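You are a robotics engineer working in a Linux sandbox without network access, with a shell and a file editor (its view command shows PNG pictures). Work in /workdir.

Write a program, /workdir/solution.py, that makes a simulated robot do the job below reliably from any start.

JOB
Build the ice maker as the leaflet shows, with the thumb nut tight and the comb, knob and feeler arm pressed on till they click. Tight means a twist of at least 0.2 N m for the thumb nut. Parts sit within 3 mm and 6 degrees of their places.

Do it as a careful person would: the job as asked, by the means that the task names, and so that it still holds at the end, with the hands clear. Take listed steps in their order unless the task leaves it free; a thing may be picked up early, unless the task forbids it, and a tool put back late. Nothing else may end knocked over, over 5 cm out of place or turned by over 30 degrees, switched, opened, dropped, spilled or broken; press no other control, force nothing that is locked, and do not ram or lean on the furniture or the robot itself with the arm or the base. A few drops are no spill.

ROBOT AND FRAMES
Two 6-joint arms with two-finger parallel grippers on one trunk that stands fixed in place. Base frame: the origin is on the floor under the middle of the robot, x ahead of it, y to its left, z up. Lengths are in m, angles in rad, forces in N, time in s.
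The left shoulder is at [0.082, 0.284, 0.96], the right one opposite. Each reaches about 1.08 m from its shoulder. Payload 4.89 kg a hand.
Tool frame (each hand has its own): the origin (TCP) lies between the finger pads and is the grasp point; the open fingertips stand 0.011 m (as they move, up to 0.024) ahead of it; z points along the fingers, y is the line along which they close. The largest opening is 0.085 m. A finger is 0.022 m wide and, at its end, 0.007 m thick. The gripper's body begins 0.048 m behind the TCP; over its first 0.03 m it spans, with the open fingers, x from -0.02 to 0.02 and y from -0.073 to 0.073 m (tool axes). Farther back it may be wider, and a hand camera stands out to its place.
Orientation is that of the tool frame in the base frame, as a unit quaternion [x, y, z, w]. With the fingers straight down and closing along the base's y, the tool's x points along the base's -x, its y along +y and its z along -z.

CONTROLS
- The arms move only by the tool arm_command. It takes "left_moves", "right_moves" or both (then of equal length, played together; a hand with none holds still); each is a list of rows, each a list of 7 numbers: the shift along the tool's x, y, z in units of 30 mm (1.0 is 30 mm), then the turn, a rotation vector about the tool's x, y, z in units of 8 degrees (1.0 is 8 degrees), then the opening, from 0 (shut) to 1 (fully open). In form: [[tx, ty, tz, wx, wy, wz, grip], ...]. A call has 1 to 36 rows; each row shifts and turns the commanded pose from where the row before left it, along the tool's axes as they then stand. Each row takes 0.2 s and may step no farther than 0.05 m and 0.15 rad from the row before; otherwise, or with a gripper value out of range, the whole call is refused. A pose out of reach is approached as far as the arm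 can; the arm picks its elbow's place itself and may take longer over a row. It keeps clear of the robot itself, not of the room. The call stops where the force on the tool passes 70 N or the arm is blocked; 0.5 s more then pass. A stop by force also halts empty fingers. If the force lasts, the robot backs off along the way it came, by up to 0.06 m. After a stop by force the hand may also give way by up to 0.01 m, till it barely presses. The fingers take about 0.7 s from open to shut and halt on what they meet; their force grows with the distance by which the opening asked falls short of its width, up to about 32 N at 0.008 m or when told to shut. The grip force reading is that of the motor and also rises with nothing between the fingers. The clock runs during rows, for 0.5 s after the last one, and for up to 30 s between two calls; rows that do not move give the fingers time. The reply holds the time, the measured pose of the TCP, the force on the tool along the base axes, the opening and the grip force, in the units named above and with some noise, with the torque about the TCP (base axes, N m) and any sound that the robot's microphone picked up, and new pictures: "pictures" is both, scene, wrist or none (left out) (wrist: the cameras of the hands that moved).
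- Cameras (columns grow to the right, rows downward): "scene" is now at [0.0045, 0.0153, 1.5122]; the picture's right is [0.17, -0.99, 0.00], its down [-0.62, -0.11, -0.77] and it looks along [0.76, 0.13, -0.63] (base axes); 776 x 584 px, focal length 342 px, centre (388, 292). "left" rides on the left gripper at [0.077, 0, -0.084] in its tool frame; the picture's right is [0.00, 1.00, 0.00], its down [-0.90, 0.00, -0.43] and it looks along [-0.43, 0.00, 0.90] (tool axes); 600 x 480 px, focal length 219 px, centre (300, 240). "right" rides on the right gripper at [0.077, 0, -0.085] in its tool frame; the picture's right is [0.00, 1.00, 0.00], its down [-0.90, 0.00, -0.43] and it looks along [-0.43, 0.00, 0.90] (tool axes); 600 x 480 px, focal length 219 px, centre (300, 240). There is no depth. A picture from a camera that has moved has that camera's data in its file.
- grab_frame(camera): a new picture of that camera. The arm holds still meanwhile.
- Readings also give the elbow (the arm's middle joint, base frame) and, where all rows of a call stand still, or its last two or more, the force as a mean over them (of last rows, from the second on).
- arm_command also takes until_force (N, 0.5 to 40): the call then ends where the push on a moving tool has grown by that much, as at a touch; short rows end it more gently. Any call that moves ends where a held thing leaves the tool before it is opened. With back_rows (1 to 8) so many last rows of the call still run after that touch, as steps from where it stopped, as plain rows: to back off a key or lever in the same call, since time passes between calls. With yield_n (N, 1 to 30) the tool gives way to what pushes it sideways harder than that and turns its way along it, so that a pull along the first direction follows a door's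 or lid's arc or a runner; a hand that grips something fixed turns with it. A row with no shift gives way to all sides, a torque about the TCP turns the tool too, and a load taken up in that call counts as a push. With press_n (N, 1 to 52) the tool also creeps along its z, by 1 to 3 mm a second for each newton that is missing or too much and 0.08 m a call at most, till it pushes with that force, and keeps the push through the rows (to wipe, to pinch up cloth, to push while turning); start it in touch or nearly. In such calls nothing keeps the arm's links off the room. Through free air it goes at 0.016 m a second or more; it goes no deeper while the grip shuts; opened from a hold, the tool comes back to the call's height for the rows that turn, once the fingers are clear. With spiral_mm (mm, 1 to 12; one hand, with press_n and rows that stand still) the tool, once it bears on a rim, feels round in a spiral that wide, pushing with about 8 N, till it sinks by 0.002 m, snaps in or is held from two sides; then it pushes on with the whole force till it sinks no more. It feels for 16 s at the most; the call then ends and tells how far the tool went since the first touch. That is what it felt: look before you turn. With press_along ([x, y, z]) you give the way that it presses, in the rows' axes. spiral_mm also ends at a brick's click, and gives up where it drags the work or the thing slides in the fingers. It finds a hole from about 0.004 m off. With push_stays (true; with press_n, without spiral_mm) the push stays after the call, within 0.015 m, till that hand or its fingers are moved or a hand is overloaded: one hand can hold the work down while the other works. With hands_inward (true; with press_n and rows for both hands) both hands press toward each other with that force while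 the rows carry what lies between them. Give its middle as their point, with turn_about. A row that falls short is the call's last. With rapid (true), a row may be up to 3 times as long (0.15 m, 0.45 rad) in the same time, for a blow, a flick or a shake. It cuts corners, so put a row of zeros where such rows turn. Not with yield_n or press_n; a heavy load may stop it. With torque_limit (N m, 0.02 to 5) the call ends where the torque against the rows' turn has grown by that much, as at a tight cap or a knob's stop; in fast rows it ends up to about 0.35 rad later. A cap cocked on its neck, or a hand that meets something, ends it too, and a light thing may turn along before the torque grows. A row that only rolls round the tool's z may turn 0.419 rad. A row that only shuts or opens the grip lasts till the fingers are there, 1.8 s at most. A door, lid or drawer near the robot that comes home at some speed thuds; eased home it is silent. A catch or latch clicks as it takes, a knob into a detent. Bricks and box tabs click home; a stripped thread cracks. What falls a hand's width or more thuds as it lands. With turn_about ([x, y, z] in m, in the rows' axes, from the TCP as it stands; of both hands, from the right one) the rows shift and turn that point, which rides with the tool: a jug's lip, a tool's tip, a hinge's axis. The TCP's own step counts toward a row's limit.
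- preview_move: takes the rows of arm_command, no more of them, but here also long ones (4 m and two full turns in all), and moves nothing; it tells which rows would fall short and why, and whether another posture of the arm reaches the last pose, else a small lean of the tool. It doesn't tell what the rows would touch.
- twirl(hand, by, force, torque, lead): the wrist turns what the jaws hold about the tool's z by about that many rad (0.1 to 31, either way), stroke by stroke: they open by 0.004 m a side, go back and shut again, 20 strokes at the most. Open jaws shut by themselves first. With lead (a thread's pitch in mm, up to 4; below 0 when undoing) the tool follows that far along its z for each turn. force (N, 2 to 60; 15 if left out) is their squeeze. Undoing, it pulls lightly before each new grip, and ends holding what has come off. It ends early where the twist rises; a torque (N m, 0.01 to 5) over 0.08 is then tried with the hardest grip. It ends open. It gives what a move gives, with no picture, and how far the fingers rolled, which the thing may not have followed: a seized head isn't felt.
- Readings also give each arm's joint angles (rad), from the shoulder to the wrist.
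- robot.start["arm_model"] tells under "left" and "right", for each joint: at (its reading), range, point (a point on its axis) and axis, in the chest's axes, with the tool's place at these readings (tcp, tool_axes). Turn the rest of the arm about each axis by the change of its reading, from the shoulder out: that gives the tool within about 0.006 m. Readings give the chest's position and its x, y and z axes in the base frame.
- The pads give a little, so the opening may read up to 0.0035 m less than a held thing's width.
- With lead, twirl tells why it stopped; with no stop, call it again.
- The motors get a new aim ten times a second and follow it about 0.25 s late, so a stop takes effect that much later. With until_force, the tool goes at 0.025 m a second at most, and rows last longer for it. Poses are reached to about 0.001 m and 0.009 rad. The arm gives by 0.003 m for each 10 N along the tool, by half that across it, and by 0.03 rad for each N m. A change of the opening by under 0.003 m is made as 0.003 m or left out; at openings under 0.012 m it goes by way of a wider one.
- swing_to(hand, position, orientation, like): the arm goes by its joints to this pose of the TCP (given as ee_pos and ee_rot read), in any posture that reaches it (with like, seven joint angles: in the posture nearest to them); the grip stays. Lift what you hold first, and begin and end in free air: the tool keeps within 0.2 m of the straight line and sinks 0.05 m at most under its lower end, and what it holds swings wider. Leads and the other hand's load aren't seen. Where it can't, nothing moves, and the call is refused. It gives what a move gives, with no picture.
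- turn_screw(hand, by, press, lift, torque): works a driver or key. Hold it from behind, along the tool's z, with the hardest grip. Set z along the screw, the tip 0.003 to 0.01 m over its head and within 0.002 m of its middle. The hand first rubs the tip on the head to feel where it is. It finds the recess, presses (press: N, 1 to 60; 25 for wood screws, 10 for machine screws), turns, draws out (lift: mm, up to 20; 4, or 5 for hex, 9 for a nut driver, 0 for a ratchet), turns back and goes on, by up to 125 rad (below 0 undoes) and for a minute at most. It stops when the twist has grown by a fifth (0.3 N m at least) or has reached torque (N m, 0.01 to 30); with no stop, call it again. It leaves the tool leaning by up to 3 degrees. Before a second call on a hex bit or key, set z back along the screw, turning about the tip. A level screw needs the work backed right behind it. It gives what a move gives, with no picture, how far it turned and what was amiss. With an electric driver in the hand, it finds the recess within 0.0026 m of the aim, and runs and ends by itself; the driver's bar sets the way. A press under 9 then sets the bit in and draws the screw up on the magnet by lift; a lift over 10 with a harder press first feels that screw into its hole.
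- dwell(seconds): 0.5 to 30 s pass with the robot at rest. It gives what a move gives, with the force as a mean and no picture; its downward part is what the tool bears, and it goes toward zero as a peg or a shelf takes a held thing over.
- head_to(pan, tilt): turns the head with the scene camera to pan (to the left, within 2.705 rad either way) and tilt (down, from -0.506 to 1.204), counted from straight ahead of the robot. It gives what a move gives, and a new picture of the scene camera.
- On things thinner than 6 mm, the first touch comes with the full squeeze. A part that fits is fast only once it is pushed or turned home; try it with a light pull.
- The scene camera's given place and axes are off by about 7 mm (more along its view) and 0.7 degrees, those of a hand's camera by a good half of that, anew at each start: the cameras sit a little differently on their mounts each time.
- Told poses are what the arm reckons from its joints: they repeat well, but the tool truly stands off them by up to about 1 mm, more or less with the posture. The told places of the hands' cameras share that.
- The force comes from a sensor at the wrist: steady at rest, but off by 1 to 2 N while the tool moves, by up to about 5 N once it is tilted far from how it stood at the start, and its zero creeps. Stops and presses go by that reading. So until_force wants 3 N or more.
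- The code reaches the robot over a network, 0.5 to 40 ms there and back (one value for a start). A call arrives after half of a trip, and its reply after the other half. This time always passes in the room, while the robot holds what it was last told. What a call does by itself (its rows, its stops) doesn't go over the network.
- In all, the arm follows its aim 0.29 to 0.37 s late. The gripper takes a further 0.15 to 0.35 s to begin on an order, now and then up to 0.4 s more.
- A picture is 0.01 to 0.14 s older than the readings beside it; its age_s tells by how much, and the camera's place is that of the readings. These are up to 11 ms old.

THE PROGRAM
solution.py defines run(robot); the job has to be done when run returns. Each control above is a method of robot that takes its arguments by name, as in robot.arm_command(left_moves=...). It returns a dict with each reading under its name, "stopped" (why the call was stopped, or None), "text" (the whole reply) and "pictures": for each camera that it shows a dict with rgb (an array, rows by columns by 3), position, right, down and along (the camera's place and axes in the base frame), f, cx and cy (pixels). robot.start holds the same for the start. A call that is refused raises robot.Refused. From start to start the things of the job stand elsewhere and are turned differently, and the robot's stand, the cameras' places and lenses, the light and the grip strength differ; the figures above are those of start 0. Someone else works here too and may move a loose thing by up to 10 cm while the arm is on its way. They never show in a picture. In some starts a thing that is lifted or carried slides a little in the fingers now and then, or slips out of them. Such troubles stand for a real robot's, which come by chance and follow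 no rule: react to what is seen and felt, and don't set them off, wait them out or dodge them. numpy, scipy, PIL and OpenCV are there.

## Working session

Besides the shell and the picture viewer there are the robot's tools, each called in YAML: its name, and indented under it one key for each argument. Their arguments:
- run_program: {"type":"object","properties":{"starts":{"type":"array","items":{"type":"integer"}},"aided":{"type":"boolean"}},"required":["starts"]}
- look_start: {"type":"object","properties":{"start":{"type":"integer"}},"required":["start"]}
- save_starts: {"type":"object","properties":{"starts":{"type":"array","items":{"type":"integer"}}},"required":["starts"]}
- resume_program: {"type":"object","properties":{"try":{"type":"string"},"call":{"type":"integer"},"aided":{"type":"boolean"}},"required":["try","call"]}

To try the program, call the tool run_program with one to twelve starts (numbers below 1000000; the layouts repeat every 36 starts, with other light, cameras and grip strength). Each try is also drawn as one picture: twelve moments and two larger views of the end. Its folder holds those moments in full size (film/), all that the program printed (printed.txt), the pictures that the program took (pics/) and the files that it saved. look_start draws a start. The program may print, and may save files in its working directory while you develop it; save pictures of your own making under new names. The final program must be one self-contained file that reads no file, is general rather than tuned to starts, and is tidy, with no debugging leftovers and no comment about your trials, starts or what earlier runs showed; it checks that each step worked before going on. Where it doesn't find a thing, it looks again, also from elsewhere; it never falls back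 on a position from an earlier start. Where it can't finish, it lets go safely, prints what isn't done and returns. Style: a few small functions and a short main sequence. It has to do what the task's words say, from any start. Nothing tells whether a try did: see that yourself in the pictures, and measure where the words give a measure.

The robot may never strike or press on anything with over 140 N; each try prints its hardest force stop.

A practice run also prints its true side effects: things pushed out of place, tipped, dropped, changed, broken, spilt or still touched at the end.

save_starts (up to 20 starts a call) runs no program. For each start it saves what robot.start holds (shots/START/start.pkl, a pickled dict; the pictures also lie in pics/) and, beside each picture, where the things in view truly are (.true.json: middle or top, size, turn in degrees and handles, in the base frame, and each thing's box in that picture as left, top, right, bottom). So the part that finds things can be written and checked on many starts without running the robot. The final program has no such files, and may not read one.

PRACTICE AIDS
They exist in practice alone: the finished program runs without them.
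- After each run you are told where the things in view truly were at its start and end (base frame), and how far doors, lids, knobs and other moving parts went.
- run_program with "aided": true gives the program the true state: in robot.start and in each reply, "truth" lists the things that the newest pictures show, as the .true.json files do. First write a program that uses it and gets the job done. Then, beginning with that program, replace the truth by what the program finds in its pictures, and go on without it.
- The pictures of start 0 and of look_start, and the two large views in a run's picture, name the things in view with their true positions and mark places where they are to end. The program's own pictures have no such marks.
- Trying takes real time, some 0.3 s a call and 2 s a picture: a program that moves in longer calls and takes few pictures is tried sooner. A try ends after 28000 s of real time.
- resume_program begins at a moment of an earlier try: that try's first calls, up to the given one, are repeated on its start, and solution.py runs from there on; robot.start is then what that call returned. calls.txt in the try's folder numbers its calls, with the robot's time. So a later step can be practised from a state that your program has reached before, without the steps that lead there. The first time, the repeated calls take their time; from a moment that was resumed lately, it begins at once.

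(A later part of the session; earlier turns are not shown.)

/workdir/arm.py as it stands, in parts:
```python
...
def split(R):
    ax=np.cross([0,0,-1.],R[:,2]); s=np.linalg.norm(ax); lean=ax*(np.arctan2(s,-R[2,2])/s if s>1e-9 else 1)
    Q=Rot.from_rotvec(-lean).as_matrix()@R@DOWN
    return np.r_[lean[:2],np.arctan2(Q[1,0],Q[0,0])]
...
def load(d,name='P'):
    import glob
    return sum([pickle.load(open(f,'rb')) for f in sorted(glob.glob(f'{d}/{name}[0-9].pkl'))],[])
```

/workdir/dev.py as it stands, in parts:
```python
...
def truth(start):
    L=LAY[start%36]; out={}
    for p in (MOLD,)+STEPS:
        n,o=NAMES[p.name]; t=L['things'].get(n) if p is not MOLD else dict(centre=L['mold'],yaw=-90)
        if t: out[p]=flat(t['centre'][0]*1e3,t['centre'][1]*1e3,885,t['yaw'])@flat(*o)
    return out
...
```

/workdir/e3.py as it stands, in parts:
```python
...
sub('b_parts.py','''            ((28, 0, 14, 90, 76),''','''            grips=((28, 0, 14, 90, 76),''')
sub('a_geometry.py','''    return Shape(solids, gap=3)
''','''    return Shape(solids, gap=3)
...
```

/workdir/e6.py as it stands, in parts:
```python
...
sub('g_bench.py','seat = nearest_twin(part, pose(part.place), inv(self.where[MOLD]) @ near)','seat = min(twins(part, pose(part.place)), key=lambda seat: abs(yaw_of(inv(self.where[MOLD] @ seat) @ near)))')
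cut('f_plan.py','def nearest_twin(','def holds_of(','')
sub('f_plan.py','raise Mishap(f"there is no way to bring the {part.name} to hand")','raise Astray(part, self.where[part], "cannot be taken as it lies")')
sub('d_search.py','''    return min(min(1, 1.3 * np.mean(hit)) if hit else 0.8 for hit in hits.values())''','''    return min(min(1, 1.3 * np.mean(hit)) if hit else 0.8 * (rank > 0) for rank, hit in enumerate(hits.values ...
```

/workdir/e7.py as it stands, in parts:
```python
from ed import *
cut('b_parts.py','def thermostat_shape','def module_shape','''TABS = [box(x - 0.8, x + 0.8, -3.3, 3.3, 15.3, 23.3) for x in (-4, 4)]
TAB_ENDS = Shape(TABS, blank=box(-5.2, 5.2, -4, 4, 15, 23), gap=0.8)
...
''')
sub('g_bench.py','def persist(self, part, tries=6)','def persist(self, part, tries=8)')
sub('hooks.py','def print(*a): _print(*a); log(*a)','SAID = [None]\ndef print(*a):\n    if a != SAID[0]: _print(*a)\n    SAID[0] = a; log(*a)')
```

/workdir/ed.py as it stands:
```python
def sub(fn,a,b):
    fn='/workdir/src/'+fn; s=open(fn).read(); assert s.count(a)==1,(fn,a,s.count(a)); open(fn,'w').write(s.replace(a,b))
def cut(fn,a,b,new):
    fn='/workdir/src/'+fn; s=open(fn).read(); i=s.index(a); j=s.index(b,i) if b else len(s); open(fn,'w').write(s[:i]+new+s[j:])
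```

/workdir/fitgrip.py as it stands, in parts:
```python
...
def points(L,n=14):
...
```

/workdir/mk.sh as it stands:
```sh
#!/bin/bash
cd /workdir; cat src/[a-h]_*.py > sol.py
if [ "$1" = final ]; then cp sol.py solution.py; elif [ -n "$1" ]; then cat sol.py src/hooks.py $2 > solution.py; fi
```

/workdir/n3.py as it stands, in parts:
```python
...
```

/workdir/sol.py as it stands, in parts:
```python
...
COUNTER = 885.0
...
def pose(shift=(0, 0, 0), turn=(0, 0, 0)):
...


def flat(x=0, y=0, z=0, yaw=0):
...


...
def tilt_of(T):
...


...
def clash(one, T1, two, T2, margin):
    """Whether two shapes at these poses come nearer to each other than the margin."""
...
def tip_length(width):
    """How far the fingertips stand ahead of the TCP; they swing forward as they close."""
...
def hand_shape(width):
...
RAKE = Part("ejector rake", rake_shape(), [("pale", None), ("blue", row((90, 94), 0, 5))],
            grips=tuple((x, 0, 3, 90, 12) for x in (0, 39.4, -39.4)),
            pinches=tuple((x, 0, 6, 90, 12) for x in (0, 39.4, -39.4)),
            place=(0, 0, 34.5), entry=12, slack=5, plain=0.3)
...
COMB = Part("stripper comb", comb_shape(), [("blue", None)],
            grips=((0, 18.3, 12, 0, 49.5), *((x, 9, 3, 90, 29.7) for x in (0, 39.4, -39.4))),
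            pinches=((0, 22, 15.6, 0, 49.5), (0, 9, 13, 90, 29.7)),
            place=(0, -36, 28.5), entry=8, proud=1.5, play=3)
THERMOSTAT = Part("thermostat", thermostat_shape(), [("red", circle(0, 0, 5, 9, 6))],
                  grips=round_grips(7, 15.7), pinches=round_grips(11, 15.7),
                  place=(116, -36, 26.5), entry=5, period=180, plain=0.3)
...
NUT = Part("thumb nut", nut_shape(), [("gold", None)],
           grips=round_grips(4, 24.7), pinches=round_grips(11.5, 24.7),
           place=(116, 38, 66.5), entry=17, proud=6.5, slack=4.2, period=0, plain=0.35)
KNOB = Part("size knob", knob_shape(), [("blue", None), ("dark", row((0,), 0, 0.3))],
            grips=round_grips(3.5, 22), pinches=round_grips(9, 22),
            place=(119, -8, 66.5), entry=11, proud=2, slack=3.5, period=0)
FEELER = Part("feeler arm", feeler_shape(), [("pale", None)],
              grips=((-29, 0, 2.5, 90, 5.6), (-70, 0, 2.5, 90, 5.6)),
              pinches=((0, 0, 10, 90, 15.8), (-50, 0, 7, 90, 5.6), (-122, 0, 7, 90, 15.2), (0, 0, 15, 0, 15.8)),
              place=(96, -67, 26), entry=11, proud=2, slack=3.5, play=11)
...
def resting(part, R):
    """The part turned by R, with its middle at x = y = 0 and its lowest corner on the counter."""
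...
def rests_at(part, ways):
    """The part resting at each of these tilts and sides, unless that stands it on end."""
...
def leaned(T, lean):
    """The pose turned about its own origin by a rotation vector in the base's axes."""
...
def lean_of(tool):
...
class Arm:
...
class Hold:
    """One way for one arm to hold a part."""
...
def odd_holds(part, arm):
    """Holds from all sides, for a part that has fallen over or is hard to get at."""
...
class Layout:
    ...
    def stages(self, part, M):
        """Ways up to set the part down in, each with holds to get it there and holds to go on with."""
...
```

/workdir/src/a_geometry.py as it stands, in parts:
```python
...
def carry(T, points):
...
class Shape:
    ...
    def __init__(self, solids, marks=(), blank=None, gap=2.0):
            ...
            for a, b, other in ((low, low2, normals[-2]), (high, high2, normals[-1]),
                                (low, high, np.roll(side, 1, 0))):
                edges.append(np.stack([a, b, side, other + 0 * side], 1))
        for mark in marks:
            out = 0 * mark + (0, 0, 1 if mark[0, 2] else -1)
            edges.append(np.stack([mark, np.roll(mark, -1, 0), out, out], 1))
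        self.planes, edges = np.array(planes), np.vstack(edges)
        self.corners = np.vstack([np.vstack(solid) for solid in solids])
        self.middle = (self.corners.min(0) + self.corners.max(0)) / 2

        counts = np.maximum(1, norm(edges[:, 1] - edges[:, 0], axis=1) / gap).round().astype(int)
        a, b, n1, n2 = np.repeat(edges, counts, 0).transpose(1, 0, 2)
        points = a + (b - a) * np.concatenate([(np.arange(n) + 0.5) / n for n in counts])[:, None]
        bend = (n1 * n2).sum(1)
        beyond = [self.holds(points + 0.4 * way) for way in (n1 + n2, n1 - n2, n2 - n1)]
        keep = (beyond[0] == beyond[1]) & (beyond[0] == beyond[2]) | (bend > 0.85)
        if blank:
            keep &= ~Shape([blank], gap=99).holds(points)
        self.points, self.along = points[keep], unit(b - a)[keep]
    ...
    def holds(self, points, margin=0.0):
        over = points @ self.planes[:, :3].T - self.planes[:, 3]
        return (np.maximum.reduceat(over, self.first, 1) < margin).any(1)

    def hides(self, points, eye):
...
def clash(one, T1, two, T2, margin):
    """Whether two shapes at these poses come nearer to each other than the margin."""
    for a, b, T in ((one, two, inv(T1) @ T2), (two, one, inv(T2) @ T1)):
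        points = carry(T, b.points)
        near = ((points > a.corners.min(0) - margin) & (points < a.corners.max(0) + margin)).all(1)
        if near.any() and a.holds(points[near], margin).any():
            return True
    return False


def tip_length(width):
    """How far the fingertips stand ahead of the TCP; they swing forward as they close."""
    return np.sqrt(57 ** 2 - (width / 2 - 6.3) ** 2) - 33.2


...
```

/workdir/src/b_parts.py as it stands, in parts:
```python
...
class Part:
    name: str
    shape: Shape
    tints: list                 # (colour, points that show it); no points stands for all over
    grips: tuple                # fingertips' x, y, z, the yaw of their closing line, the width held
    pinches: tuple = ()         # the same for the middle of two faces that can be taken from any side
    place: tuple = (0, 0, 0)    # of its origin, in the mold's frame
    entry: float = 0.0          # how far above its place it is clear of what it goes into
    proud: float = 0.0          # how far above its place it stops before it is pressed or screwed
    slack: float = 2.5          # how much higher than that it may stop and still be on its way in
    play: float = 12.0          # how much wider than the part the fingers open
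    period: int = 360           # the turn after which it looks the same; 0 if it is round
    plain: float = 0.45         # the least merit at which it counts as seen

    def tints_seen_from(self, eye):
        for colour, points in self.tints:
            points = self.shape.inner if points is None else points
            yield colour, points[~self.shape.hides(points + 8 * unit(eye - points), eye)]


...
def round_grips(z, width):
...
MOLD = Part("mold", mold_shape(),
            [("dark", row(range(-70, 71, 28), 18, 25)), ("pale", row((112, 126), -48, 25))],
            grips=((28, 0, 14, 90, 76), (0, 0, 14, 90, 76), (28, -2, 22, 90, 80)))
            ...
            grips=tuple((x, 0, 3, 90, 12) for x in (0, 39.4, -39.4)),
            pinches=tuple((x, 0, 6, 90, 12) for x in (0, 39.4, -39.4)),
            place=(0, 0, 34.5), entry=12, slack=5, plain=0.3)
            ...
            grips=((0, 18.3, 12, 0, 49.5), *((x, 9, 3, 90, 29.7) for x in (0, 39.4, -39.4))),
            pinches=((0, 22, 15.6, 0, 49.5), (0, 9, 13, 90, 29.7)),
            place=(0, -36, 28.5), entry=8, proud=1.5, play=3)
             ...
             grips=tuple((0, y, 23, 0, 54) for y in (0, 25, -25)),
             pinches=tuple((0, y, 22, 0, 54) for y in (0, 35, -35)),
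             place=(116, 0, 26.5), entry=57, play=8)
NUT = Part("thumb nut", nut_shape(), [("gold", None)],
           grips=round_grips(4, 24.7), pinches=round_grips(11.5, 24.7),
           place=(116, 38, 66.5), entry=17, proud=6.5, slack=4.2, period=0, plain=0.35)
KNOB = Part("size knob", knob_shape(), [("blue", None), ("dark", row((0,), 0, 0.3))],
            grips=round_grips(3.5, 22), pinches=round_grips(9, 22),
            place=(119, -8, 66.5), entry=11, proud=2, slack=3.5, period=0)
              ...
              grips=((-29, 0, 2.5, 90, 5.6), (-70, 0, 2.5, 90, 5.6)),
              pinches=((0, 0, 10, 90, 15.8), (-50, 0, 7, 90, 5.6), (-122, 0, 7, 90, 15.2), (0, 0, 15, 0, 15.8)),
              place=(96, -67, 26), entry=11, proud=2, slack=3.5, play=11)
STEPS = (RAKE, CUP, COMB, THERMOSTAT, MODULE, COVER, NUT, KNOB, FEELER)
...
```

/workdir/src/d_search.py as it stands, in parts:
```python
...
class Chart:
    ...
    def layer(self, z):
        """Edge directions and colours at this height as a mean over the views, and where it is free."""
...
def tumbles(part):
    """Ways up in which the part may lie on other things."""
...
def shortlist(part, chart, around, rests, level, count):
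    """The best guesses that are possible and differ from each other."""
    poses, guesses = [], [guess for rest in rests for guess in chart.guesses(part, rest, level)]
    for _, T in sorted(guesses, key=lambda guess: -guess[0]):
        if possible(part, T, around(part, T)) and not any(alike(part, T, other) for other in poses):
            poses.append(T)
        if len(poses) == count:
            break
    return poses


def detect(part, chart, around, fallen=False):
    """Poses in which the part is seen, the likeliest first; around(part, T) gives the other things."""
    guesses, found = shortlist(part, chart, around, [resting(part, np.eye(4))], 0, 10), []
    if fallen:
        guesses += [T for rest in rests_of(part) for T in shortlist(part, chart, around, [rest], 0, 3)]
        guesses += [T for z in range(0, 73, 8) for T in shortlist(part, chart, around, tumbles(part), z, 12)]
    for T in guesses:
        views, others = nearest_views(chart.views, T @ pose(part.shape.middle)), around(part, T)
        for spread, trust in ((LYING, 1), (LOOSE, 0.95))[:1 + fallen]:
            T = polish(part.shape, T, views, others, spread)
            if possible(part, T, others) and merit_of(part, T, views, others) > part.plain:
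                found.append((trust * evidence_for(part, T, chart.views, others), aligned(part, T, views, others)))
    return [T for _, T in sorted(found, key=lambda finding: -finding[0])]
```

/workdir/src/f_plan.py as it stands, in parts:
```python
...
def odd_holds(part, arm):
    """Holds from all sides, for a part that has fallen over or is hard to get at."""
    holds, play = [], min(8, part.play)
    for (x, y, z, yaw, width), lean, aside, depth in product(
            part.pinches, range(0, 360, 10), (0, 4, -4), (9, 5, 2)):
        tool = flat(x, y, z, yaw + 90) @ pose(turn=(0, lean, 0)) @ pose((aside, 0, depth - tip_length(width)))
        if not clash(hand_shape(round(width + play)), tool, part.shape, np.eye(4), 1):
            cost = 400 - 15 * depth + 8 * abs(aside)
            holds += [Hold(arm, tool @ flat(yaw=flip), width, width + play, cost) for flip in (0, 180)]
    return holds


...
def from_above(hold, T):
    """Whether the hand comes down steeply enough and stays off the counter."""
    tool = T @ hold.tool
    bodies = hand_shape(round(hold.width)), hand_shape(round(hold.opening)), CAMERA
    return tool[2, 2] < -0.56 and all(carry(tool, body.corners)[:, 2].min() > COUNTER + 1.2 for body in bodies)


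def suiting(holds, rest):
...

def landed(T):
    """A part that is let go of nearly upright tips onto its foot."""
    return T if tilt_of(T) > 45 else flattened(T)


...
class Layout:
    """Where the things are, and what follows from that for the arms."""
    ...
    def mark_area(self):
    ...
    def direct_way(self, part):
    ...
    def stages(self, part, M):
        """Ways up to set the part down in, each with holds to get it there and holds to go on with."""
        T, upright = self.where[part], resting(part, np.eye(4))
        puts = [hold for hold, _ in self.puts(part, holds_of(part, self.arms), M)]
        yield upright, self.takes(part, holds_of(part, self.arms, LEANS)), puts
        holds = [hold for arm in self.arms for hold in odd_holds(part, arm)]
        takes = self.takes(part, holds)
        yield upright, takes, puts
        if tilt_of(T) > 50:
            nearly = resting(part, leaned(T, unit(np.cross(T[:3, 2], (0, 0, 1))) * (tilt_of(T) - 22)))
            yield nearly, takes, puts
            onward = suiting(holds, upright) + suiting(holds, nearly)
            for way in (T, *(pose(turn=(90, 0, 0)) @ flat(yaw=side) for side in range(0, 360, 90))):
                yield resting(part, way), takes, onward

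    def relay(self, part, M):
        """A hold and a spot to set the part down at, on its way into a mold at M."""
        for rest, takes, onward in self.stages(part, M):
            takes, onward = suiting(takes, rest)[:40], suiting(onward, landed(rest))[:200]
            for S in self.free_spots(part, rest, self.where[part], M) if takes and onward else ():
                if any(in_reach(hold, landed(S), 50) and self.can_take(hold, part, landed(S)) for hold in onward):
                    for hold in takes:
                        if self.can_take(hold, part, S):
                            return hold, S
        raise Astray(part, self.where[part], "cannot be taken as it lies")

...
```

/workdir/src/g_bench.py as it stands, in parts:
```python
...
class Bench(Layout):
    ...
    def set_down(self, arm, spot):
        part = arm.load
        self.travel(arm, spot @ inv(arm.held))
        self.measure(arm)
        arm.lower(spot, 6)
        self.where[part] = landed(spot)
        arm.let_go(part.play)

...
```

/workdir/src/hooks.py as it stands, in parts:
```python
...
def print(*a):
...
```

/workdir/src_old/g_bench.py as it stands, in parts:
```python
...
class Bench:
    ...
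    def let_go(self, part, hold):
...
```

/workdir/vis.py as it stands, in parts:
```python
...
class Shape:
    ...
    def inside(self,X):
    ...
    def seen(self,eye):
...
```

```bash
cd /workdir && cat > e.py <<'E'
from ed import *
sub('a_geometry.py','''        self.middle = (self.corners.min(0) + self.corners.max(0)) / 2
''','''        self.middle = (self.corners.min(0) + self.corners.max(0)) / 2
        self.size = np.ptp(self.corners, axis=0)
''')
sub('a_geometry.py','''        over = points @ self.planes[:, :3].T - self.planes[:, 3]
        return (np.maximum.reduceat(over, self.first, 1) < margin).any(1)
''','''        inside = (abs(points - self.middle) < self.size / 2 + margin).all(1)
        if inside.any():
            over = points[inside] @ self.planes[:, :3].T - self.planes[:, 3]
            inside[inside] = (np.maximum.reduceat(over, self.first, 1) < margin).any(1)
        return inside
''')
cut('a_geometry.py','    for a, b, T in ((one, two','def tip_length','''    T = inv(T1) @ T2
    return one.holds(carry(T, two.points), margin).any() or two.holds(carry(inv(T), one.points), margin).any()


''')
sub('d_search.py','''    for _, T in sorted(guesses, key=lambda guess: -guess[0]):''','''    for _, T in sorted(guesses, key=lambda guess: -guess[0])[:1000]:''')
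sub('d_search.py','''        guesses += [T for z in range(0, 73, 8) for T in shortlist(part, chart, around, tumbles(part), z, 12)]
''','''        for z in range(0, 73, 8):
            if z == 0 or not chart.layer(z - 4)[2].all():
                guesses += shortlist(part, chart, around, tumbles(part), z, 12)
''')
E
python e.py; ./mk.sh; export OMP_NUM_THREADS=1 OPENBLAS_NUM_THREADS=1
(python n3.py close "range(0,46)" > oc0.txt 2>&1; python n3.py far "range(0,46)" > of0.txt 2>&1) > /dev/null 2>&1 &
(python n3.py close "range(46,91)" > oc1.txt 2>&1; python n3.py far "range(46,91)" > of1.txt 2>&1) > /dev/null 2>&1 &
sleep 420; cat oc0.txt oc1.txt
```

```text
 0 arm         90 off  1 x 765  87s n 33 ok  e  1.1 t 90 l0.68 m0.68 ev 347
 1 rake        90 off  4 x 699 130s n 20 ok  e  0.6 t 90 l0.85 m0.85 ev 932
 2 knob       180 off  3 x 791  14s n 31 ok  e  0.4 t180 l0.90 m0.90 ev  98
 3 comb       180 off 13 x 922  74s n 17 ok  e  1.4 t180 l0.80 m0.80 ev 870
 4 cover      180 off  3 x 832  20s n 15 ok  e  0.4 t180 l0.86 m0.86 ev 652
 5 thermostat  90 off  7 x 963  14s n 66 ok  e  0.8 t 90 l0.66 m0.66 ev  89
 6 arm          0 off  9 x 707  67s n 29 ok  e  0.6 t  0 l0.75 m0.73 ev 383
46 nut          0 off  6 x1053   6s n 49 ok  e  1.6 t  9 l0.75 m0.75 ev  83
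47 knob        90 off  3 x 772   5s n 35 ok  e  0.6 t 90 l0.78 m0.78 ev  92
48 rake        90 off  7 x 730  91s n 13 ok  e  0.5 t 90 l0.72 m0.65 ev 685
49 arm          0 off  7 x 778  77s n 44 ok  e  0.1 t  0 l0.74 m0.74 ev 420
50 comb        90 off  2 x 859  30s n  8 ok  e  1.3 t 98 l0.55 m0.55 ev 309
51 thermostat  90 off  3 x 843  15s n 56 ok  e  0.8 t 90 l0.57 m0.57 ev  92
52 cover        0 off  4 x 849  69s n  8 ok  e  0.7 t  0 l0.91 m0.91 ev 508
53 module      90 off  4 x 840  27s n  4 ok  e  0.9 t 90 l0.63 m0.45 ev 148
54 module      90 off  5 x 793  71s n  8 ok  e  0.6 t 90 l0.71 m0.58 ev 191
55 cup         90 off 15 x 852  27s n 12 ok  e  0.7 t 90 l0.73 m0.73 ev 264
```

```bash
cd /workdir && cat q5.py; head -30 dry.py
```

```text
# plan the righting of the recorded falls
from dev import *
import sys
class R: start=pickle.load(open('shots/0/start.pkl','rb'))
arms=[Arm(R,s) for s in ('left','right')]
D=drops(); TR=pickle.load(open('data/droptruth.pkl','rb'))
for i in map(int,sys.argv[1:]) if sys.argv[1:] else range(len(D)):
    d=D[i]; p=PN[d['part']]; T=settled(p,TR[i])
    if tilt_of(T)<5: continue
    L=Layout(arms); O={PN[k]:S for k,S in d['others']}; M=O[MOLD]; L.where=dict(O)
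    for q in STEPS[:STEPS.index(p)]:
        if q in O and norm((inv(M)@O[q])[:3,3]-q.place)<3: L.built[q]=inv(M)@L.where.pop(q)
    L.where[p]=T; L.mark_area()
    ref=min(range(36),key=lambda s:sum(norm((truth(s)[q]-S)[:2,3])if q in truth(s) else 0 for q,S in L.where.items() if q is not p)); K=Layout(arms); K.where=truth(ref); K.mark_area(); L.area,L.back=K.area,K.back
    out=[]; t0=time.time()
    try:
        for _ in range(3):
            if not L.direct_way(p):
                h,S_=L.relay(p,M); out.append('%s c%d w%.0f lean %.0f->%.0f tilt %.0f'%(h.arm.side[0],h.cost,h.width,lean_of(L.where[p]@h.tool),lean_of(S_@h.tool),tilt_of(S_))); L.where[p]=landed(S_)
        out.append('OK' if L.direct_way(p) else 'NO')
    except Mishap as e: out.append('FAIL')
    print(i,p.name.split()[-1],'tilt %.0f'%tilt_of(T),T[:3,3].round(),out,'%.0fs'%(time.time()-t0),flush=True)
from dev import *
import sys
class R: start=pickle.load(open('shots/0/start.pkl','rb'))
arms=[Arm(R,s) for s in ('left','right')]
for s in map(int,sys.argv[1:]) if sys.argv[1:] else range(36):
    t0=time.time(); L=Layout(arms); L.where=truth(s); out=[]
    miss=[p.name for p in STEPS if p not in L.where]; L.mark_area()
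    try:
        M=L.mold_spot()
        for p in L.in_the_way(M):
            h,S_=L.relay(p,M); out.append('clear:%s(%s%d,%d)'%(p.name.split()[-1],h.arm.side[0],h.cost,norm((S_-L.where[p])[:2,3]))); L.where[p]=S_
        if M is not L.where[MOLD]:
            out.append('pull%s'%(M-L.where[MOLD])[:2,3].round())
            h=[h for h in L.takes(MOLD,holds_of(MOLD,arms,LEANS)) if L.can_take(h,MOLD,M)][0]; out.append('%s%d'%(h.arm.side[0],h.cost)); L.where[MOLD]=M
        for p in STEPS:
            if p not in L.where: continue
            w=L.direct_way(p)
            if not w:
                h,S_=L.relay(p,M); out.append('relay:%s(%s%d,%d)'%(p.name.split()[-1],h.arm.side[0],h.cost,norm((S_-L.where[p])[:2,3]))); L.where[p]=S_; w=L.direct_way(p)
            if w[0].cost: out.append('alt:'+p.name.split()[-1])
            L.built[p]=w[1]; del L.where[p]
    except (Mishap,IndexError) as e: out.append('FAIL %r'%e)
    print(s,*out,miss or '','%.0fs'%(time.time()-t0),flush=True)
```

```bash
cd /workdir && cat > q14.py <<'E'
from dev import *
def best(part,x,width,play,rests,leans,ys,zs,clear=1.2):
    shape=part.shape; out=[]
    g=np.mgrid[-11:11.1:.5,-20:0:.5].reshape(2,-1).T
    for lean,y,z in product(leans,ys,zs):
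        tool=flat(x,y,z,90)@pose(turn=(0,lean,0))@pose((0,0,-tip_length(width)))
        h=S.Hold(None,tool,width,width+play,0)
        if not all(-(R@tool)[2,2]>.56 and min(carry(R@tool,hand_shape(round(w)).corners)[:,2].min() for w in (width,width+play))>COUNTER+clear for R in rests): continue
        if clash(hand_shape(round(width+play)),tool,shape,np.eye(4),1): continue
        A=min(shape.holds(carry(tool,np.c_[g[:,0],np.full(len(g),s*(width/2-.6)),tip_length(width)+g[:,1]])).sum()*.25 for s in (1,-1))
        out.append((A,lean,float(y),float(z),tool[:3,2].round(2)))
    out.sort(key=lambda o:-o[0]); seen=set()
    for o in out:
        if o[1] not in seen: seen.add(o[1]); print('  ',o)
def R(part,tilt,side): return resting(part,pose(turn=(tilt,0,0))@flat(yaw=side))
L=[a for a in range(0,360,5)]
print('rake'); best(RAKE,0,23.9,8,[R(RAKE,0,0),R(RAKE,90,0)],[l for l in L if 120<l<240],np.arange(-2,8,1.),np.arange(12,26,1.))
print('feeler side-up'); best(FEELER,0,15.8,8,[R(FEELER,0,0),R(FEELER,90,0)],[l for l in L if 120<l<240],np.arange(-2,8,1.),np.arange(8,18,1.))
print('feeler down-side'); best(FEELER,0,15.8,8,[R(FEELER,180,0),R(FEELER,90,0)],[l for l in L if not 60<l<300],np.arange(-2,10,.5),np.arange(-2,10,.5))
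print('comb down-side'); best(COMB,0,49.2,3,[R(COMB,180,0),R(COMB,90,0)],[l for l in L if not 60<l<300],np.arange(8,26,.5),np.arange(4,14,.5),.3)
print('comb side-up'); best(COMB,0,49.2,3,[R(COMB,0,0),R(COMB,90,0)],[l for l in L if 120<l<240],np.arange(8,26,1.),np.arange(8,20,1.))
E
OMP_NUM_THREADS=1 timeout 560 python q14.py
```

```text
rake
   (np.float64(46.75), 235, 4.0, 18.0, array([-0.  , -0.82, -0.57]))
   (np.float64(39.25), 230, 5.0, 18.0, array([-0.  , -0.77, -0.64]))
   (np.float64(33.75), 225, 6.0, 18.0, array([-0.  , -0.71, -0.71]))
   (np.float64(27.75), 220, 5.0, 22.0, array([-0.  , -0.64, -0.77]))
   (np.float64(26.25), 215, 6.0, 22.0, array([-0.  , -0.57, -0.82]))
feeler side-up
   (np.float64(40.0), 235, 1.0, 16.0, array([-0.  , -0.82, -0.57]))
   (np.float64(39.25), 215, 3.0, 13.0, array([-0.  , -0.57, -0.82]))
   (np.float64(39.0), 220, 3.0, 13.0, array([-0.  , -0.64, -0.77]))
   (np.float64(39.0), 225, 2.0, 14.0, array([-0.  , -0.71, -0.71]))
   (np.float64(38.0), 230, 4.0, 12.0, array([-0.  , -0.77, -0.64]))
feeler down-side
   (np.float64(12.75), 305, 2.0, -2.0, array([-0.  , -0.82,  0.57]))
   (np.float64(10.5), 310, 3.0, -0.5, array([-0.  , -0.77,  0.64]))
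   (np.float64(9.0), 315, 1.5, -2.0, array([-0.  , -0.71,  0.71]))
   (np.float64(6.75), 320, 4.0, 0.5, array([-0.  , -0.64,  0.77]))
   (np.float64(5.75), 325, 7.0, 2.5, array([-0.  , -0.57,  0.82]))
comb down-side
   (np.float64(2.75), 315, 15.0, 8.5, array([-0.  , -0.71,  0.71]))
   (np.float64(2.5), 305, 11.5, 7.0, array([-0.  , -0.82,  0.57]))
   (np.float64(2.25), 310, 13.0, 7.5, array([-0.  , -0.77,  0.64]))
   (np.float64(0.5), 320, 15.5, 9.0, array([-0.  , -0.64,  0.77]))
   (np.float64(0.25), 325, 16.0, 10.0, array([-0.  , -0.57,  0.82]))
comb side-up
   (np.float64(19.0), 215, 8.0, 18.0, array([-0.  , -0.57, -0.82]))
   (np.float64(17.25), 220, 8.0, 19.0, array([-0.  , -0.64, -0.77]))
   (np.float64(12.75), 225, 17.0, 17.0, array([-0.  , -0.71, -0.71]))
   (np.float64(12.0), 230, 18.0, 16.0, array([-0.  , -0.77, -0.64]))
   (np.float64(11.0), 235, 17.0, 18.0, array([-0.  , -0.82, -0.57]))
```

```bash
cd /workdir && cat > e.py <<'E'
from ed import *
sub('b_parts.py','''pinches=tuple((x, 0, 6, 90, 12) for x in (0, 39.4, -39.4)),''','''pinches=(*((x, 0, 6, 90, 12) for x in (0, 39.4, -39.4)), *((0, y, 19.3, 0, 23.9) for y in (6.5, -6.5))),''')
sub('b_parts.py','''pinches=((0, 0, 10, 90, 15.8), (-50, 0, 7, 90, 5.6), (-122, 0, 7, 90, 15.2), (0, 0, 15, 0, 15.8)),''','''pinches=((0, 0, 10, 90, 15.8), (-50, 0, 7, 90, 5.6), (-122, 0, 7, 90, 15.2),
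                       *((0, y, z, 0, 15.8) for y in (4.8, -4.8) for z in (14.3, -1.5))),''')
sub('b_parts.py','''pinches=((0, 22, 15.6, 0, 49.5), (0, 9, 13, 90, 29.7)),''','''pinches=((0, 22, 15.6, 0, 49.5), (0, 14.5, 6.2, 0, 49.5), (0, 9, 13, 90, 29.7)),''')
sub('g_bench.py','''        self.where[part] = landed(spot)
        arm.let_go(part.play)''','''        self.where[part] = landed(spot)
        arm.let_go(min(8, part.play))''')
sub('f_plan.py','COUNTER + 1.2 for','COUNTER + 0.3 for')
E
python e.py; cat src/[a-h]_*.py > sol2.py; cat > q15.py <<'E'
import sol2, sys; sys.modules['sol']=sol2
from dev import *
class R: start=pickle.load(open('shots/0/start.pkl','rb'))
arms=[Arm(R,s) for s in ('left','right')]
def plan(L,p):
    out=[]
    try:
        for _ in range(3):
            if not L.direct_way(p):
                h,S_=L.relay(p,L.where[MOLD]); out.append('%s c%d w%.0f %.0f>%.0f t%.0f'%(h.arm.side[0],h.cost,h.width,lean_of(L.where[p]@h.tool),lean_of(S_@h.tool),tilt_of(S_))); L.where[p]=landed(S_)
        out.append('OK' if L.direct_way(p) else 'NO')
    except Mishap as e: out.append('FAIL')
    return out
if __name__=='__main__':
  K=Layout(arms); K.where=truth(0); K.mark_area()
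  for p,tilt,side in eval(sys.argv[1]):
    for yaw in range(0,360,60):
        L=Layout(arms); L.area,L.back=K.area,K.back; L.where={MOLD:K.where[MOLD],p:flat(720,-150,0,yaw)@resting(p,pose(turn=(tilt,0,0))@flat(yaw=side))}
        t0=time.time(); print(p.name,tilt,side,yaw,plan(L,p),'%.0fs'%(time.time()-t0),flush=True)
E
OMP_NUM_THREADS=1 timeout 560 python q15.py "[(RAKE,90,0),(FEELER,90,0),(FEELER,178,90),(COMB,90,0),(COMB,180,0)]"
```

```text
ejector rake 90 0 0 ['r c370 w24 40>50 t0', 'OK'] 2s
ejector rake 90 0 60 ['r c357 w24 20>48 t22', 'OK'] 0s
ejector rake 90 0 120 ['r c402 w24 20>48 t22', 'OK'] 0s
ejector rake 90 0 180 ['r c370 w24 40>50 t0', 'OK'] 0s
ejector rake 90 0 240 ['r c370 w24 40>50 t0', 'OK'] 0s
ejector rake 90 0 300 ['l c370 w24 40>50 t0', 'OK'] 0s
feeler arm 90 0 0 ['r c370 w16 40>50 t0', 'OK'] 1s
feeler arm 90 0 60 ['l c402 w16 40>40 t90', 'l c370 w16 40>50 t0', 'OK'] 0s
feeler arm 90 0 120 ['r c402 w16 40>40 t90', 'r c370 w16 40>50 t0', 'OK'] 0s
feeler arm 90 0 180 ['r c370 w16 40>50 t0', 'OK'] 0s
feeler arm 90 0 240 ['r c370 w16 40>50 t0', 'OK'] 0s
feeler arm 90 0 300 ['r c370 w16 40>50 t0', 'OK'] 0s
feeler arm 178 90 0 ['r c402 w16 40>50 t90', 'r c370 w16 40>50 t0', 'OK'] 1s
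feeler arm 178 90 60 ['r c402 w16 40>50 t90', 'r c370 w16 40>50 t0', 'OK'] 1s
feeler arm 178 90 120 ['l c402 w16 40>50 t90', 'r c370 w16 40>50 t0', 'OK'] 0s
feeler arm 178 90 180 ['r c357 w6 38>50 t90', 'r c265 w16 20>48 t22', 'OK'] 1s
feeler arm 178 90 240 ['l c402 w16 40>50 t90', 'l c370 w16 40>50 t0', 'OK'] 1s
feeler arm 178 90 300 ['r c402 w16 40>50 t90', 'r c370 w16 40>50 t0', 'OK'] 1s
stripper comb 90 0 0 ['r c370 w50 40>50 t0', 'OK'] 1s
stripper comb 90 0 60 ['r c402 w50 20>48 t22', 'OK'] 1s
stripper comb 90 0 120 ['r c402 w50 20>48 t22', 'OK'] 1s
stripper comb 90 0 180 ['r c370 w50 40>50 t0', 'OK'] 1s
stripper comb 90 0 240 ['r c370 w50 40>50 t0', 'OK'] 0s
stripper comb 90 0 300 ['l c370 w50 40>50 t0', 'OK'] 1s
stripper comb 180 0 0 ['r c370 w30 0>0 t180', 'r c370 w30 0>0 t180', 'r c370 w30 0>0 t180', 'NO'] 1s
stripper comb 180 0 60 ['r c297 w50 0>0 t180', 'r c297 w50 0>0 t180', 'l c297 w50 0>0 t180', 'NO'] 0s
stripper comb 180 0 120 ['r c297 w50 0>0 t180', 'l c297 w50 0>0 t180', 'r c297 w50 0>0 t180', 'NO'] 0s
stripper comb 180 0 180 ['r c297 w50 0>0 t180', 'r c370 w30 0>0 t180', 'r c370 w30 0>0 t180', 'NO'] 0s
stripper comb 180 0 240 ['l c297 w50 0>0 t180', 'r c297 w50 0>0 t180', 'l c297 w50 0>0 t180', 'NO'] 0s
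stripper comb 180 0 300 ['r c297 w50 0>0 t180', 'l c297 w50 0>0 t180', 'r c297 w50 0>0 t180', 'NO'] 0s
```

```bash
cd /workdir && cat > e.py <<'E'
from ed import *
cut('f_plan.py','''            nearly = resting(part, leaned(T, unit''','''    def relay''','''            yield nearly_upright(part, T), takes, puts
            for way in (T, *(pose(turn=(90, 0, 0)) @ flat(yaw=side) for side in range(0, 360, 90))):
                yield resting(part, way), takes, suiting(holds, upright) + suiting(holds, nearly_upright(part, way))

''')
sub('f_plan.py','''def landed(T):''','''def nearly_upright(part, T):
    return resting(part, pose(turn=(22, 0, 0)) @ flat(yaw=np.degrees(np.arctan2(*T[2, :2]))))


def landed(T):''')
E
python e.py; cat src/[a-h]_*.py > sol2.py; OMP_NUM_THREADS=1 timeout 560 python q15.py "[(COMB,180,0),(COMB,179,0),(COVER,180,0),(COVER,90,90),(NUT,180,0),(KNOB,180,0),(THERMOSTAT,90,40)]"; cat oc0.txt oc1.txt | wc -l
```

```text
stripper comb 180 0 0 ['r c370 w50 50>40 t90', 'r c370 w50 40>50 t0', 'OK'] 1s
stripper comb 180 0 60 ['FAIL'] 0s
stripper comb 180 0 120 ['FAIL'] 0s
stripper comb 180 0 180 ['r c370 w50 50>40 t90', 'r c370 w50 40>50 t0', 'OK'] 0s
stripper comb 180 0 240 ['r c370 w50 50>40 t90', 'r c370 w50 40>50 t0', 'OK'] 1s
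stripper comb 180 0 300 ['l c370 w50 50>40 t90', 'r c370 w50 40>50 t0', 'OK'] 1s
stripper comb 179 0 0 ['r c370 w50 49>40 t90', 'r c370 w50 40>50 t0', 'OK'] 1s
stripper comb 179 0 60 ['FAIL'] 0s
stripper comb 179 0 120 ['FAIL'] 0s
stripper comb 179 0 180 ['r c370 w50 49>40 t90', 'r c370 w50 40>50 t0', 'OK'] 1s
stripper comb 179 0 240 ['r c370 w50 49>40 t90', 'r c370 w50 40>50 t0', 'OK'] 1s
stripper comb 179 0 300 ['l c370 w50 49>40 t90', 'r c370 w50 40>50 t0', 'OK'] 0s
head cover 180 0 0 ['r c265 w54 40>50 t90', 'r c265 w54 40>50 t0', 'OK'] 3s
head cover 180 0 60 ['r c265 w54 40>50 t90', 'r c265 w54 20>48 t22', 'OK'] 2s
head cover 180 0 120 ['l c265 w54 40>50 t90', 'r c265 w54 20>48 t22', 'OK'] 2s
head cover 180 0 180 ['r c265 w54 40>50 t90', 'r c265 w54 40>50 t0', 'OK'] 2s
head cover 180 0 240 ['r c297 w54 50>40 t90', 'r c265 w54 40>50 t0', 'OK'] 2s
head cover 180 0 300 ['l c297 w54 50>40 t90', 'r c370 w54 50>40 t0', 'OK'] 2s
head cover 90 90 0 ['FAIL'] 0s
head cover 90 90 60 ['FAIL'] 0s
head cover 90 90 120 ['FAIL'] 0s
head cover 90 90 180 ['FAIL'] 0s
head cover 90 90 240 ['FAIL'] 0s
head cover 90 90 300 ['FAIL'] 0s
thumb nut 180 0 0 ['FAIL'] 6s
thumb nut 180 0 60 ['FAIL'] 3s
thumb nut 180 0 120 ['FAIL'] 3s
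thumb nut 180 0 180 ['FAIL'] 3s
thumb nut 180 0 240 ['FAIL'] 3s
thumb nut 180 0 300 ['FAIL'] 3s
size knob 180 0 0 ['FAIL'] 6s
size knob 180 0 60 ['FAIL'] 3s
size knob 180 0 120 ['FAIL'] 3s
size knob 180 0 180 ['FAIL'] 2s
size knob 180 0 240 ['FAIL'] 3s
size knob 180 0 300 ['FAIL'] 4s
thermostat 90 40 0 ['r c370 w16 21>48 t22', 'OK'] 5s
thermostat 90 40 60 ['r c325 w16 5>5 t90', 'l c370 w16 21>48 t22', 'OK'] 2s
thermostat 90 40 120 ['l c370 w16 21>48 t22', 'OK'] 1s
thermostat 90 40 180 ['r c370 w16 21>48 t22', 'OK'] 1s
thermostat 90 40 240 ['r c370 w16 21>48 t22', 'OK'] 2s
thermostat 90 40 300 ['r c370 w16 21>48 t22', 'OK'] 2s
23
```

```bash
cd /workdir && cat > e.py <<'E'
from ed import *
cut('f_plan.py','''            yield nearly_upright(part, T), takes, puts''','''    def relay''','''            yield nearly_upright(part, T), takes, puts
            sides = rests_at(part, [(90, side) for side in range(0, 360, 90)])
            for rest in (resting(part, T), *sides):
                yield rest, takes, suiting(holds, upright) + suiting(holds, nearly_upright(part, rest))
            yield resting(part, T), takes, [hold for rest in sides if tilt_of(T) > 135 for hold in suiting(holds, rest)]

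''')
sub('f_plan.py','''range(0, 360, 10), (0, 4, -4), (9, 5, 2)):
        tool = flat(x, y, z, yaw + 90) @ pose(turn=(0, lean, 0)) @ pose((aside, 0, depth - tip_length(width)))''','''range(0, 360, 10), (0, 4, -4, 8, -8), (9, 5, 2)):
        line = pose((x, y, z), (90, 0, 0) if yaw is None else (0, 0, yaw + 90))
        tool = line @ pose(turn=(0, lean, 0)) @ pose((aside, 0, depth - tip_length(width)))''')
sub('b_parts.py','''pinches=tuple((0, y, 22, 0, 54) for y in (0, 35, -35)),''','''pinches=(*((0, y, 22, 0, 54) for y in (0, 35, -35)),
                      *((x, y, 20.2, None, 40.3) for x in (20, -20) for y in (45, -45))),''')
sub('b_parts.py','''# the same for the middle of two faces that can be taken from any side''','''# the same for two faces that can be taken from any side; no yaw: top and foot''')
sub('b_parts.py','''pinches=round_grips(9, 22)''','''pinches=round_grips(7.5, 22)''')
sub('b_parts.py','''pinches=round_grips(11.5, 24.7)''','''pinches=round_grips(11, 24.7)''')
E
python e.py; cat src/[a-h]_*.py > sol2.py; sed -i 's/range(0,360,60)/range(0,360,int(sys.argv[2]))/; s/for _ in range(3)/for _ in range(4)/' q15.py; OMP_NUM_THREADS=1 timeout 560 python q15.py "[(COMB,180,0),(COVER,90,90),(NUT,180,0),(NUT,90,0),(NUT,50,0),(KNOB,180,0),(KNOB,90,0)]" 90; cat oc0.txt oc1.txt | wc -l
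```

```text
stripper comb 180 0 0 ['r c370 w50 50>40 t90', 'r c370 w50 40>50 t0', 'OK'] 2s
stripper comb 180 0 90 ['r c297 w50 0>0 t180', 'r c370 w50 50>40 t90', 'r c370 w50 40>50 t0', 'OK'] 1s
stripper comb 180 0 180 ['r c370 w50 50>40 t90', 'r c370 w50 40>50 t0', 'OK'] 1s
stripper comb 180 0 270 ['l c434 w50 50>40 t90', 'r c370 w50 40>50 t0', 'OK'] 1s
head cover 90 90 0 ['r c265 w40 40>50 t90', 'l c265 w54 40>50 t0', 'OK'] 7s
head cover 90 90 90 ['r c265 w40 40>50 t90', 'r c265 w54 40>50 t0', 'OK'] 3s
head cover 90 90 180 ['l c265 w40 40>50 t90', 'r c265 w54 40>50 t0', 'OK'] 5s
head cover 90 90 270 ['r c265 w40 40>50 t90', 'l c265 w54 40>50 t0', 'OK'] 4s
thumb nut 180 0 0 ['FAIL'] 12s
thumb nut 180 0 90 ['FAIL'] 7s
thumb nut 180 0 180 ['FAIL'] 7s
thumb nut 180 0 270 ['FAIL'] 3s
thumb nut 90 0 0 ['r c370 w25 40>50 t0', 'OK'] 3s
thumb nut 90 0 90 ['r c265 w25 0>0 t90', 'r c402 w25 40>50 t0', 'OK'] 4s
thumb nut 90 0 180 ['r c402 w25 40>50 t0', 'OK'] 3s
thumb nut 90 0 270 ['r c370 w25 40>50 t0', 'OK'] 3s
thumb nut 50 0 0 ['r c0 w25 20>30 t0', 'OK'] 3s
thumb nut 50 0 90 ['l c329 w25 0>50 t0', 'OK'] 5s
thumb nut 50 0 180 ['r c0 w25 20>30 t0', 'OK'] 3s
thumb nut 50 0 270 ['r c0 w25 40>10 t0', 'OK'] 3s
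size knob 180 0 0 ['FAIL'] 13s
size knob 180 0 90 ['FAIL'] 9s
size knob 180 0 180 ['FAIL'] 9s
size knob 180 0 270 ['FAIL'] 6s
size knob 90 0 0 ['r c357 w22 20>48 t22', 'OK'] 5s
size knob 90 0 90 ['r c265 w22 0>0 t90', 'r c357 w22 20>48 t22', 'OK'] 6s
size knob 90 0 180 ['r c357 w22 20>48 t22', 'OK'] 6s
size knob 90 0 270 ['r c434 w22 52>19 t22', 'OK'] 7s
28
```

```bash
cd /workdir && cat > t.py <<'E'
from q15 import *
K=Layout(arms); K.where=truth(0); K.mark_area()
p=KNOB
L=Layout(arms); L.area,L.back=K.area,K.back; L.where={MOLD:K.where[MOLD],p:flat(720,-150,0,0)@resting(p,pose(turn=(180,0,0)))}
for rest,takes,onward in L.stages(p,L.where[MOLD]): print(round(tilt_of(rest)),len(takes),len(suiting(takes,rest)),len(onward),len(suiting(onward,landed(rest))))
T=L.where[p]
H=[h for h in odd_holds(p,arms[1]) if 30<lean_of(T@h.tool)<56]; print(len(H),len(suiting(H,T)))
side=resting(p,pose(turn=(90,0,0)))
for h in [h for h in H if -(side@h.tool)[2,2]>.56 and abs(h.tool[0,1])>.99][:40]:
    print(h.cost,round(lean_of(T@h.tool)),[round(min(carry(R@h.tool,hand_shape(round(w)).corners)[:,2].min() for w in (h.width,h.opening))-COUNTER,1) for R in (T,side)])
E
OMP_NUM_THREADS=1 timeout 560 python t.py
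```

```text
0 0 0 48 48
0 1660 0 48 48
22 1660 0 48 48
180 1660 1660 4698 0
90 1660 0 4698 62
90 1660 0 4698 62
90 1660 0 4698 62
90 1660 0 4698 62
180 1660 1660 2848 0
1935 363
265 50 [np.float64(-7.0), np.float64(-3.0)]
265 50 [np.float64(-7.0), np.float64(-3.0)]
325 50 [np.float64(-4.4), np.float64(0.1)]
325 50 [np.float64(-4.4), np.float64(0.1)]
370 50 [np.float64(-2.5), np.float64(2.4)]
370 50 [np.float64(-2.5), np.float64(2.4)]
297 50 [np.float64(-10.0), np.float64(-0.4)]
297 50 [np.float64(-10.0), np.float64(-0.4)]
357 50 [np.float64(-7.5), np.float64(2.6)]
357 50 [np.float64(-7.5), np.float64(2.6)]
402 50 [np.float64(-5.5), np.float64(4.9)]
402 50 [np.float64(-5.5), np.float64(4.9)]
297 50 [np.float64(-3.9), np.float64(-5.6)]
297 50 [np.float64(-3.9), np.float64(-5.6)]
357 50 [np.float64(-1.3), np.float64(-2.5)]
357 50 [np.float64(-1.3), np.float64(-2.5)]
402 50 [np.float64(0.6), np.float64(-0.2)]
402 50 [np.float64(0.6), np.float64(-0.2)]
329 50 [np.float64(-13.1), np.float64(2.1)]
329 50 [np.float64(-13.1), np.float64(2.1)]
389 50 [np.float64(-10.5), np.float64(5.2)]
389 50 [np.float64(-10.5), np.float64(5.2)]
434 50 [np.float64(-8.6), np.float64(7.5)]
434 50 [np.float64(-8.6), np.float64(7.5)]
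329 50 [np.float64(-0.8), np.float64(-8.1)]
329 50 [np.float64(-0.8), np.float64(-8.1)]
389 50 [np.float64(1.7), np.float64(-5.1)]
389 50 [np.float64(1.7), np.float64(-5.1)]
434 50 [np.float64(3.7), np.float64(-2.8)]
434 50 [np.float64(3.7), np.float64(-2.8)]
265 40 [np.float64(-6.7), np.float64(-3.3)]
265 40 [np.float64(-6.7), np.float64(-3.3)]
325 40 [np.float64(-3.6), np.float64(-0.7)]
325 40 [np.float64(-3.6), np.float64(-0.7)]
370 40 [np.float64(-1.3), np.float64(1.2)]
370 40 [np.float64(-1.3), np.float64(1.2)]
297 40 [np.float64(-9.3), np.float64(-0.2)]
297 40 [np.float64(-9.3), np.float64(-0.2)]
357 40 [np.float64(-6.2), np.float64(2.4)]
357 40 [np.float64(-6.2), np.float64(2.4)]
```

```bash
cd /workdir && cat > t.py <<'E'
from q15 import *
for p,w,zs in ((KNOB,22,np.arange(2,12,.5)),(NUT,24.7,np.arange(5,14,.5)),(THERMOSTAT,15.7,np.arange(6,15,.5))):
    R=lambda t:resting(p,pose(turn=(t,0,0)))
    for z in zs:
        p.pinches=((0,0,z,0,w),); H=odd_holds.__wrapped__(p,arms[0])
        f=lambda a,b:sorted({h.cost for h in suiting(suiting(H,R(a)),R(b))})
        print(p.name,z,'180>90',f(180,90),'90>0',f(90,0),'90>22',f(90,22))
E
OMP_NUM_THREADS=1 timeout 560 python t.py
```

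```text
size knob 2.0 180>90 [370, 402] 90>0 [] 90>22 [370, 434]
size knob 2.5 180>90 [370, 402] 90>0 [] 90>22 [370, 402, 434]
size knob 3.0 180>90 [370, 402] 90>0 [] 90>22 [370, 402, 434]
size knob 3.5 180>90 [370] 90>0 [] 90>22 [370, 402, 434]
size knob 4.0 180>90 [370] 90>0 [] 90>22 [370, 402, 434]
size knob 4.5 180>90 [370] 90>0 [] 90>22 [370, 402, 434]
size knob 5.0 180>90 [370] 90>0 [] 90>22 [370, 402, 434]
size knob 5.5 180>90 [370] 90>0 [] 90>22 [357, 370, 402, 434]
size knob 6.0 180>90 [] 90>0 [] 90>22 [357, 370, 402, 434]
size knob 6.5 180>90 [] 90>0 [] 90>22 [357, 370, 402, 434]
size knob 7.0 180>90 [] 90>0 [] 90>22 [357, 370, 402, 434]
size knob 7.5 180>90 [] 90>0 [] 90>22 [357, 370, 389, 402, 434]
size knob 8.0 180>90 [] 90>0 [] 90>22 [325, 357, 370, 389, 402, 434]
size knob 8.5 180>90 [] 90>0 [] 90>22 [325, 357, 370, 389, 402, 434]
size knob 9.0 180>90 [] 90>0 [] 90>22 [325, 357, 370, 389, 402, 434]
size knob 9.5 180>90 [] 90>0 [370] 90>22 [325, 357, 370, 389, 402, 434]
size knob 10.0 180>90 [] 90>0 [370] 90>22 [325, 357, 370, 389, 402, 434]
size knob 10.5 180>90 [] 90>0 [370] 90>22 [325, 357, 370, 389, 402, 434]
size knob 11.0 180>90 [] 90>0 [370] 90>22 [325, 357, 370, 389, 402, 434]
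size knob 11.5 180>90 [] 90>0 [370] 90>22 [325, 329, 357, 370, 389, 402, 434]
thumb nut 5.0 180>90 [325, 370, 402] 90>0 [] 90>22 [370, 389, 402, 434]
thumb nut 5.5 180>90 [370, 402] 90>0 [] 90>22 [370, 389, 402, 434]
thumb nut 6.0 180>90 [370, 402] 90>0 [] 90>22 [370, 389, 402, 434]
thumb nut 6.5 180>90 [370, 402] 90>0 [] 90>22 [370, 389, 402, 434]
thumb nut 7.0 180>90 [370, 402] 90>0 [] 90>22 [370, 389, 402, 434]
thumb nut 7.5 180>90 [370, 402] 90>0 [402] 90>22 [325, 357, 370, 389, 402, 434]
thumb nut 8.0 180>90 [402] 90>0 [402] 90>22 [325, 357, 370, 389, 402, 434]
thumb nut 8.5 180>90 [402] 90>0 [402] 90>22 [325, 357, 370, 389, 402, 434]
thumb nut 9.0 180>90 [402] 90>0 [402] 90>22 [325, 357, 370, 389, 402, 434]
thumb nut 9.5 180>90 [402] 90>0 [370, 402] 90>22 [325, 357, 370, 389, 402, 434]
thumb nut 10.0 180>90 [] 90>0 [370, 402] 90>22 [325, 357, 370, 389, 402, 434]
thumb nut 10.5 180>90 [] 90>0 [370, 402] 90>22 [325, 357, 370, 389, 402, 434]
thumb nut 11.0 180>90 [] 90>0 [370, 402] 90>22 [325, 357, 370, 389, 402, 434]
thumb nut 11.5 180>90 [] 90>0 [325, 370, 402] 90>22 [325, 357, 370, 389, 402, 434]
thumb nut 12.0 180>90 [] 90>0 [325, 370, 402] 90>22 [325, 357, 370, 389, 402, 434]
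thumb nut 12.5 180>90 [] 90>0 [325, 370, 402] 90>22 [325, 357, 370, 389, 402, 434]
thumb nut 13.0 180>90 [] 90>0 [325, 370, 402] 90>22 [297, 325, 357, 370, 389, 402, 434]
thumb nut 13.5 180>90 [] 90>0 [325, 370, 402] 90>22 [297, 325, 357, 370, 389, 402, 434]
thermostat 6.0 180>90 [389, 402, 434] 90>0 [] 90>22 [402, 434]
thermostat 6.5 180>90 [389, 402, 434] 90>0 [] 90>22 [370, 402, 434]
thermostat 7.0 180>90 [402, 434] 90>0 [] 90>22 [370, 402, 434]
thermostat 7.5 180>90 [402, 434] 90>0 [] 90>22 [370, 402, 434]
thermostat 8.0 180>90 [402, 434] 90>0 [] 90>22 [370, 402, 434]
thermostat 8.5 180>90 [402, 434] 90>0 [] 90>22 [370, 402, 434]
thermostat 9.0 180>90 [402, 434] 90>0 [] 90>22 [370, 389, 402, 434]
thermostat 9.5 180>90 [402] 90>0 [] 90>22 [370, 389, 402, 434]
thermostat 10.0 180>90 [402] 90>0 [] 90>22 [370, 389, 402, 434]
thermostat 10.5 180>90 [402] 90>0 [] 90>22 [370, 389, 402, 434]
thermostat 11.0 180>90 [402] 90>0 [] 90>22 [370, 389, 402, 434]
thermostat 11.5 180>90 [402] 90>0 [] 90>22 [370, 389, 402, 434]
thermostat 12.0 180>90 [] 90>0 [402] 90>22 [370, 389, 402, 434]
thermostat 12.5 180>90 [] 90>0 [402] 90>22 [370, 389, 402, 434]
thermostat 13.0 180>90 [] 90>0 [402] 90>22 [370, 389, 402, 434]
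thermostat 13.5 180>90 [] 90>0 [402] 90>22 [357, 370, 389, 402, 434]
thermostat 14.0 180>90 [] 90>0 [402] 90>22 [357, 370, 389, 402, 434]
thermostat 14.5 180>90 [] 90>0 [402, 434] 90>22 [357, 370, 389, 402, 434]
```

```bash
cd /workdir && python - <<'E'
import json,glob,collections,pickle
LAY=pickle.load(open('layouts.pkl','rb'))
for s in range(36):
    T={}
    for f in glob.glob(f'shots/{s}/pics/*.true.json')+glob.glob(f'shots/{s}/*.true.json'):
        j=json.load(open(f)); j=j['things'] if isinstance(j,dict) else j
        for t in j:
            if 'centre' in t: T[t['name'],tuple(t['centre'])]=t
    o=[(n,c,t.get('size')) for (n,c),t in T.items() if not any(k in n for k in ('ejector','fill','comb','thermo','module','cover','nut','knob','feeler','ice mold'))]
    if s<1: print(o)
    print(s,LAY[s]['mold'][:2],[(n.split()[-1][:6],round(c[0]*1e3),round(c[1]*1e3)) for n,c,z in o if n in('leaflet','bread roll') or 'press sw' in n], min([(round(c[0]*1e3),round(c[1]*1e3)) for n,c,z in o if c[1]<-.3 and c[2]>.88] or [None])) if s%3==0 else 0
E
cat oc0.txt oc1.txt | wc -l
```

```text
[]
0 (0.7739999999999999, 0.12000000000000001) [] None
3 (0.874, 0.07) [] None
6 (0.824, -0.08000000000000002) [] None
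9 (0.824, 0.07) [] None
12 (0.824, 0.07) [] None
15 (0.874, -0.13) [] None
18 (0.824, -0.08000000000000002) [] None
21 (0.824, 0.07) [] None
24 (0.824, 0.020000000000000004) [] None
27 (0.7739999999999999, 0.12000000000000001) [] None
30 (0.824, -0.13) [] None
33 (0.874, -0.08000000000000002) [] None
32
```

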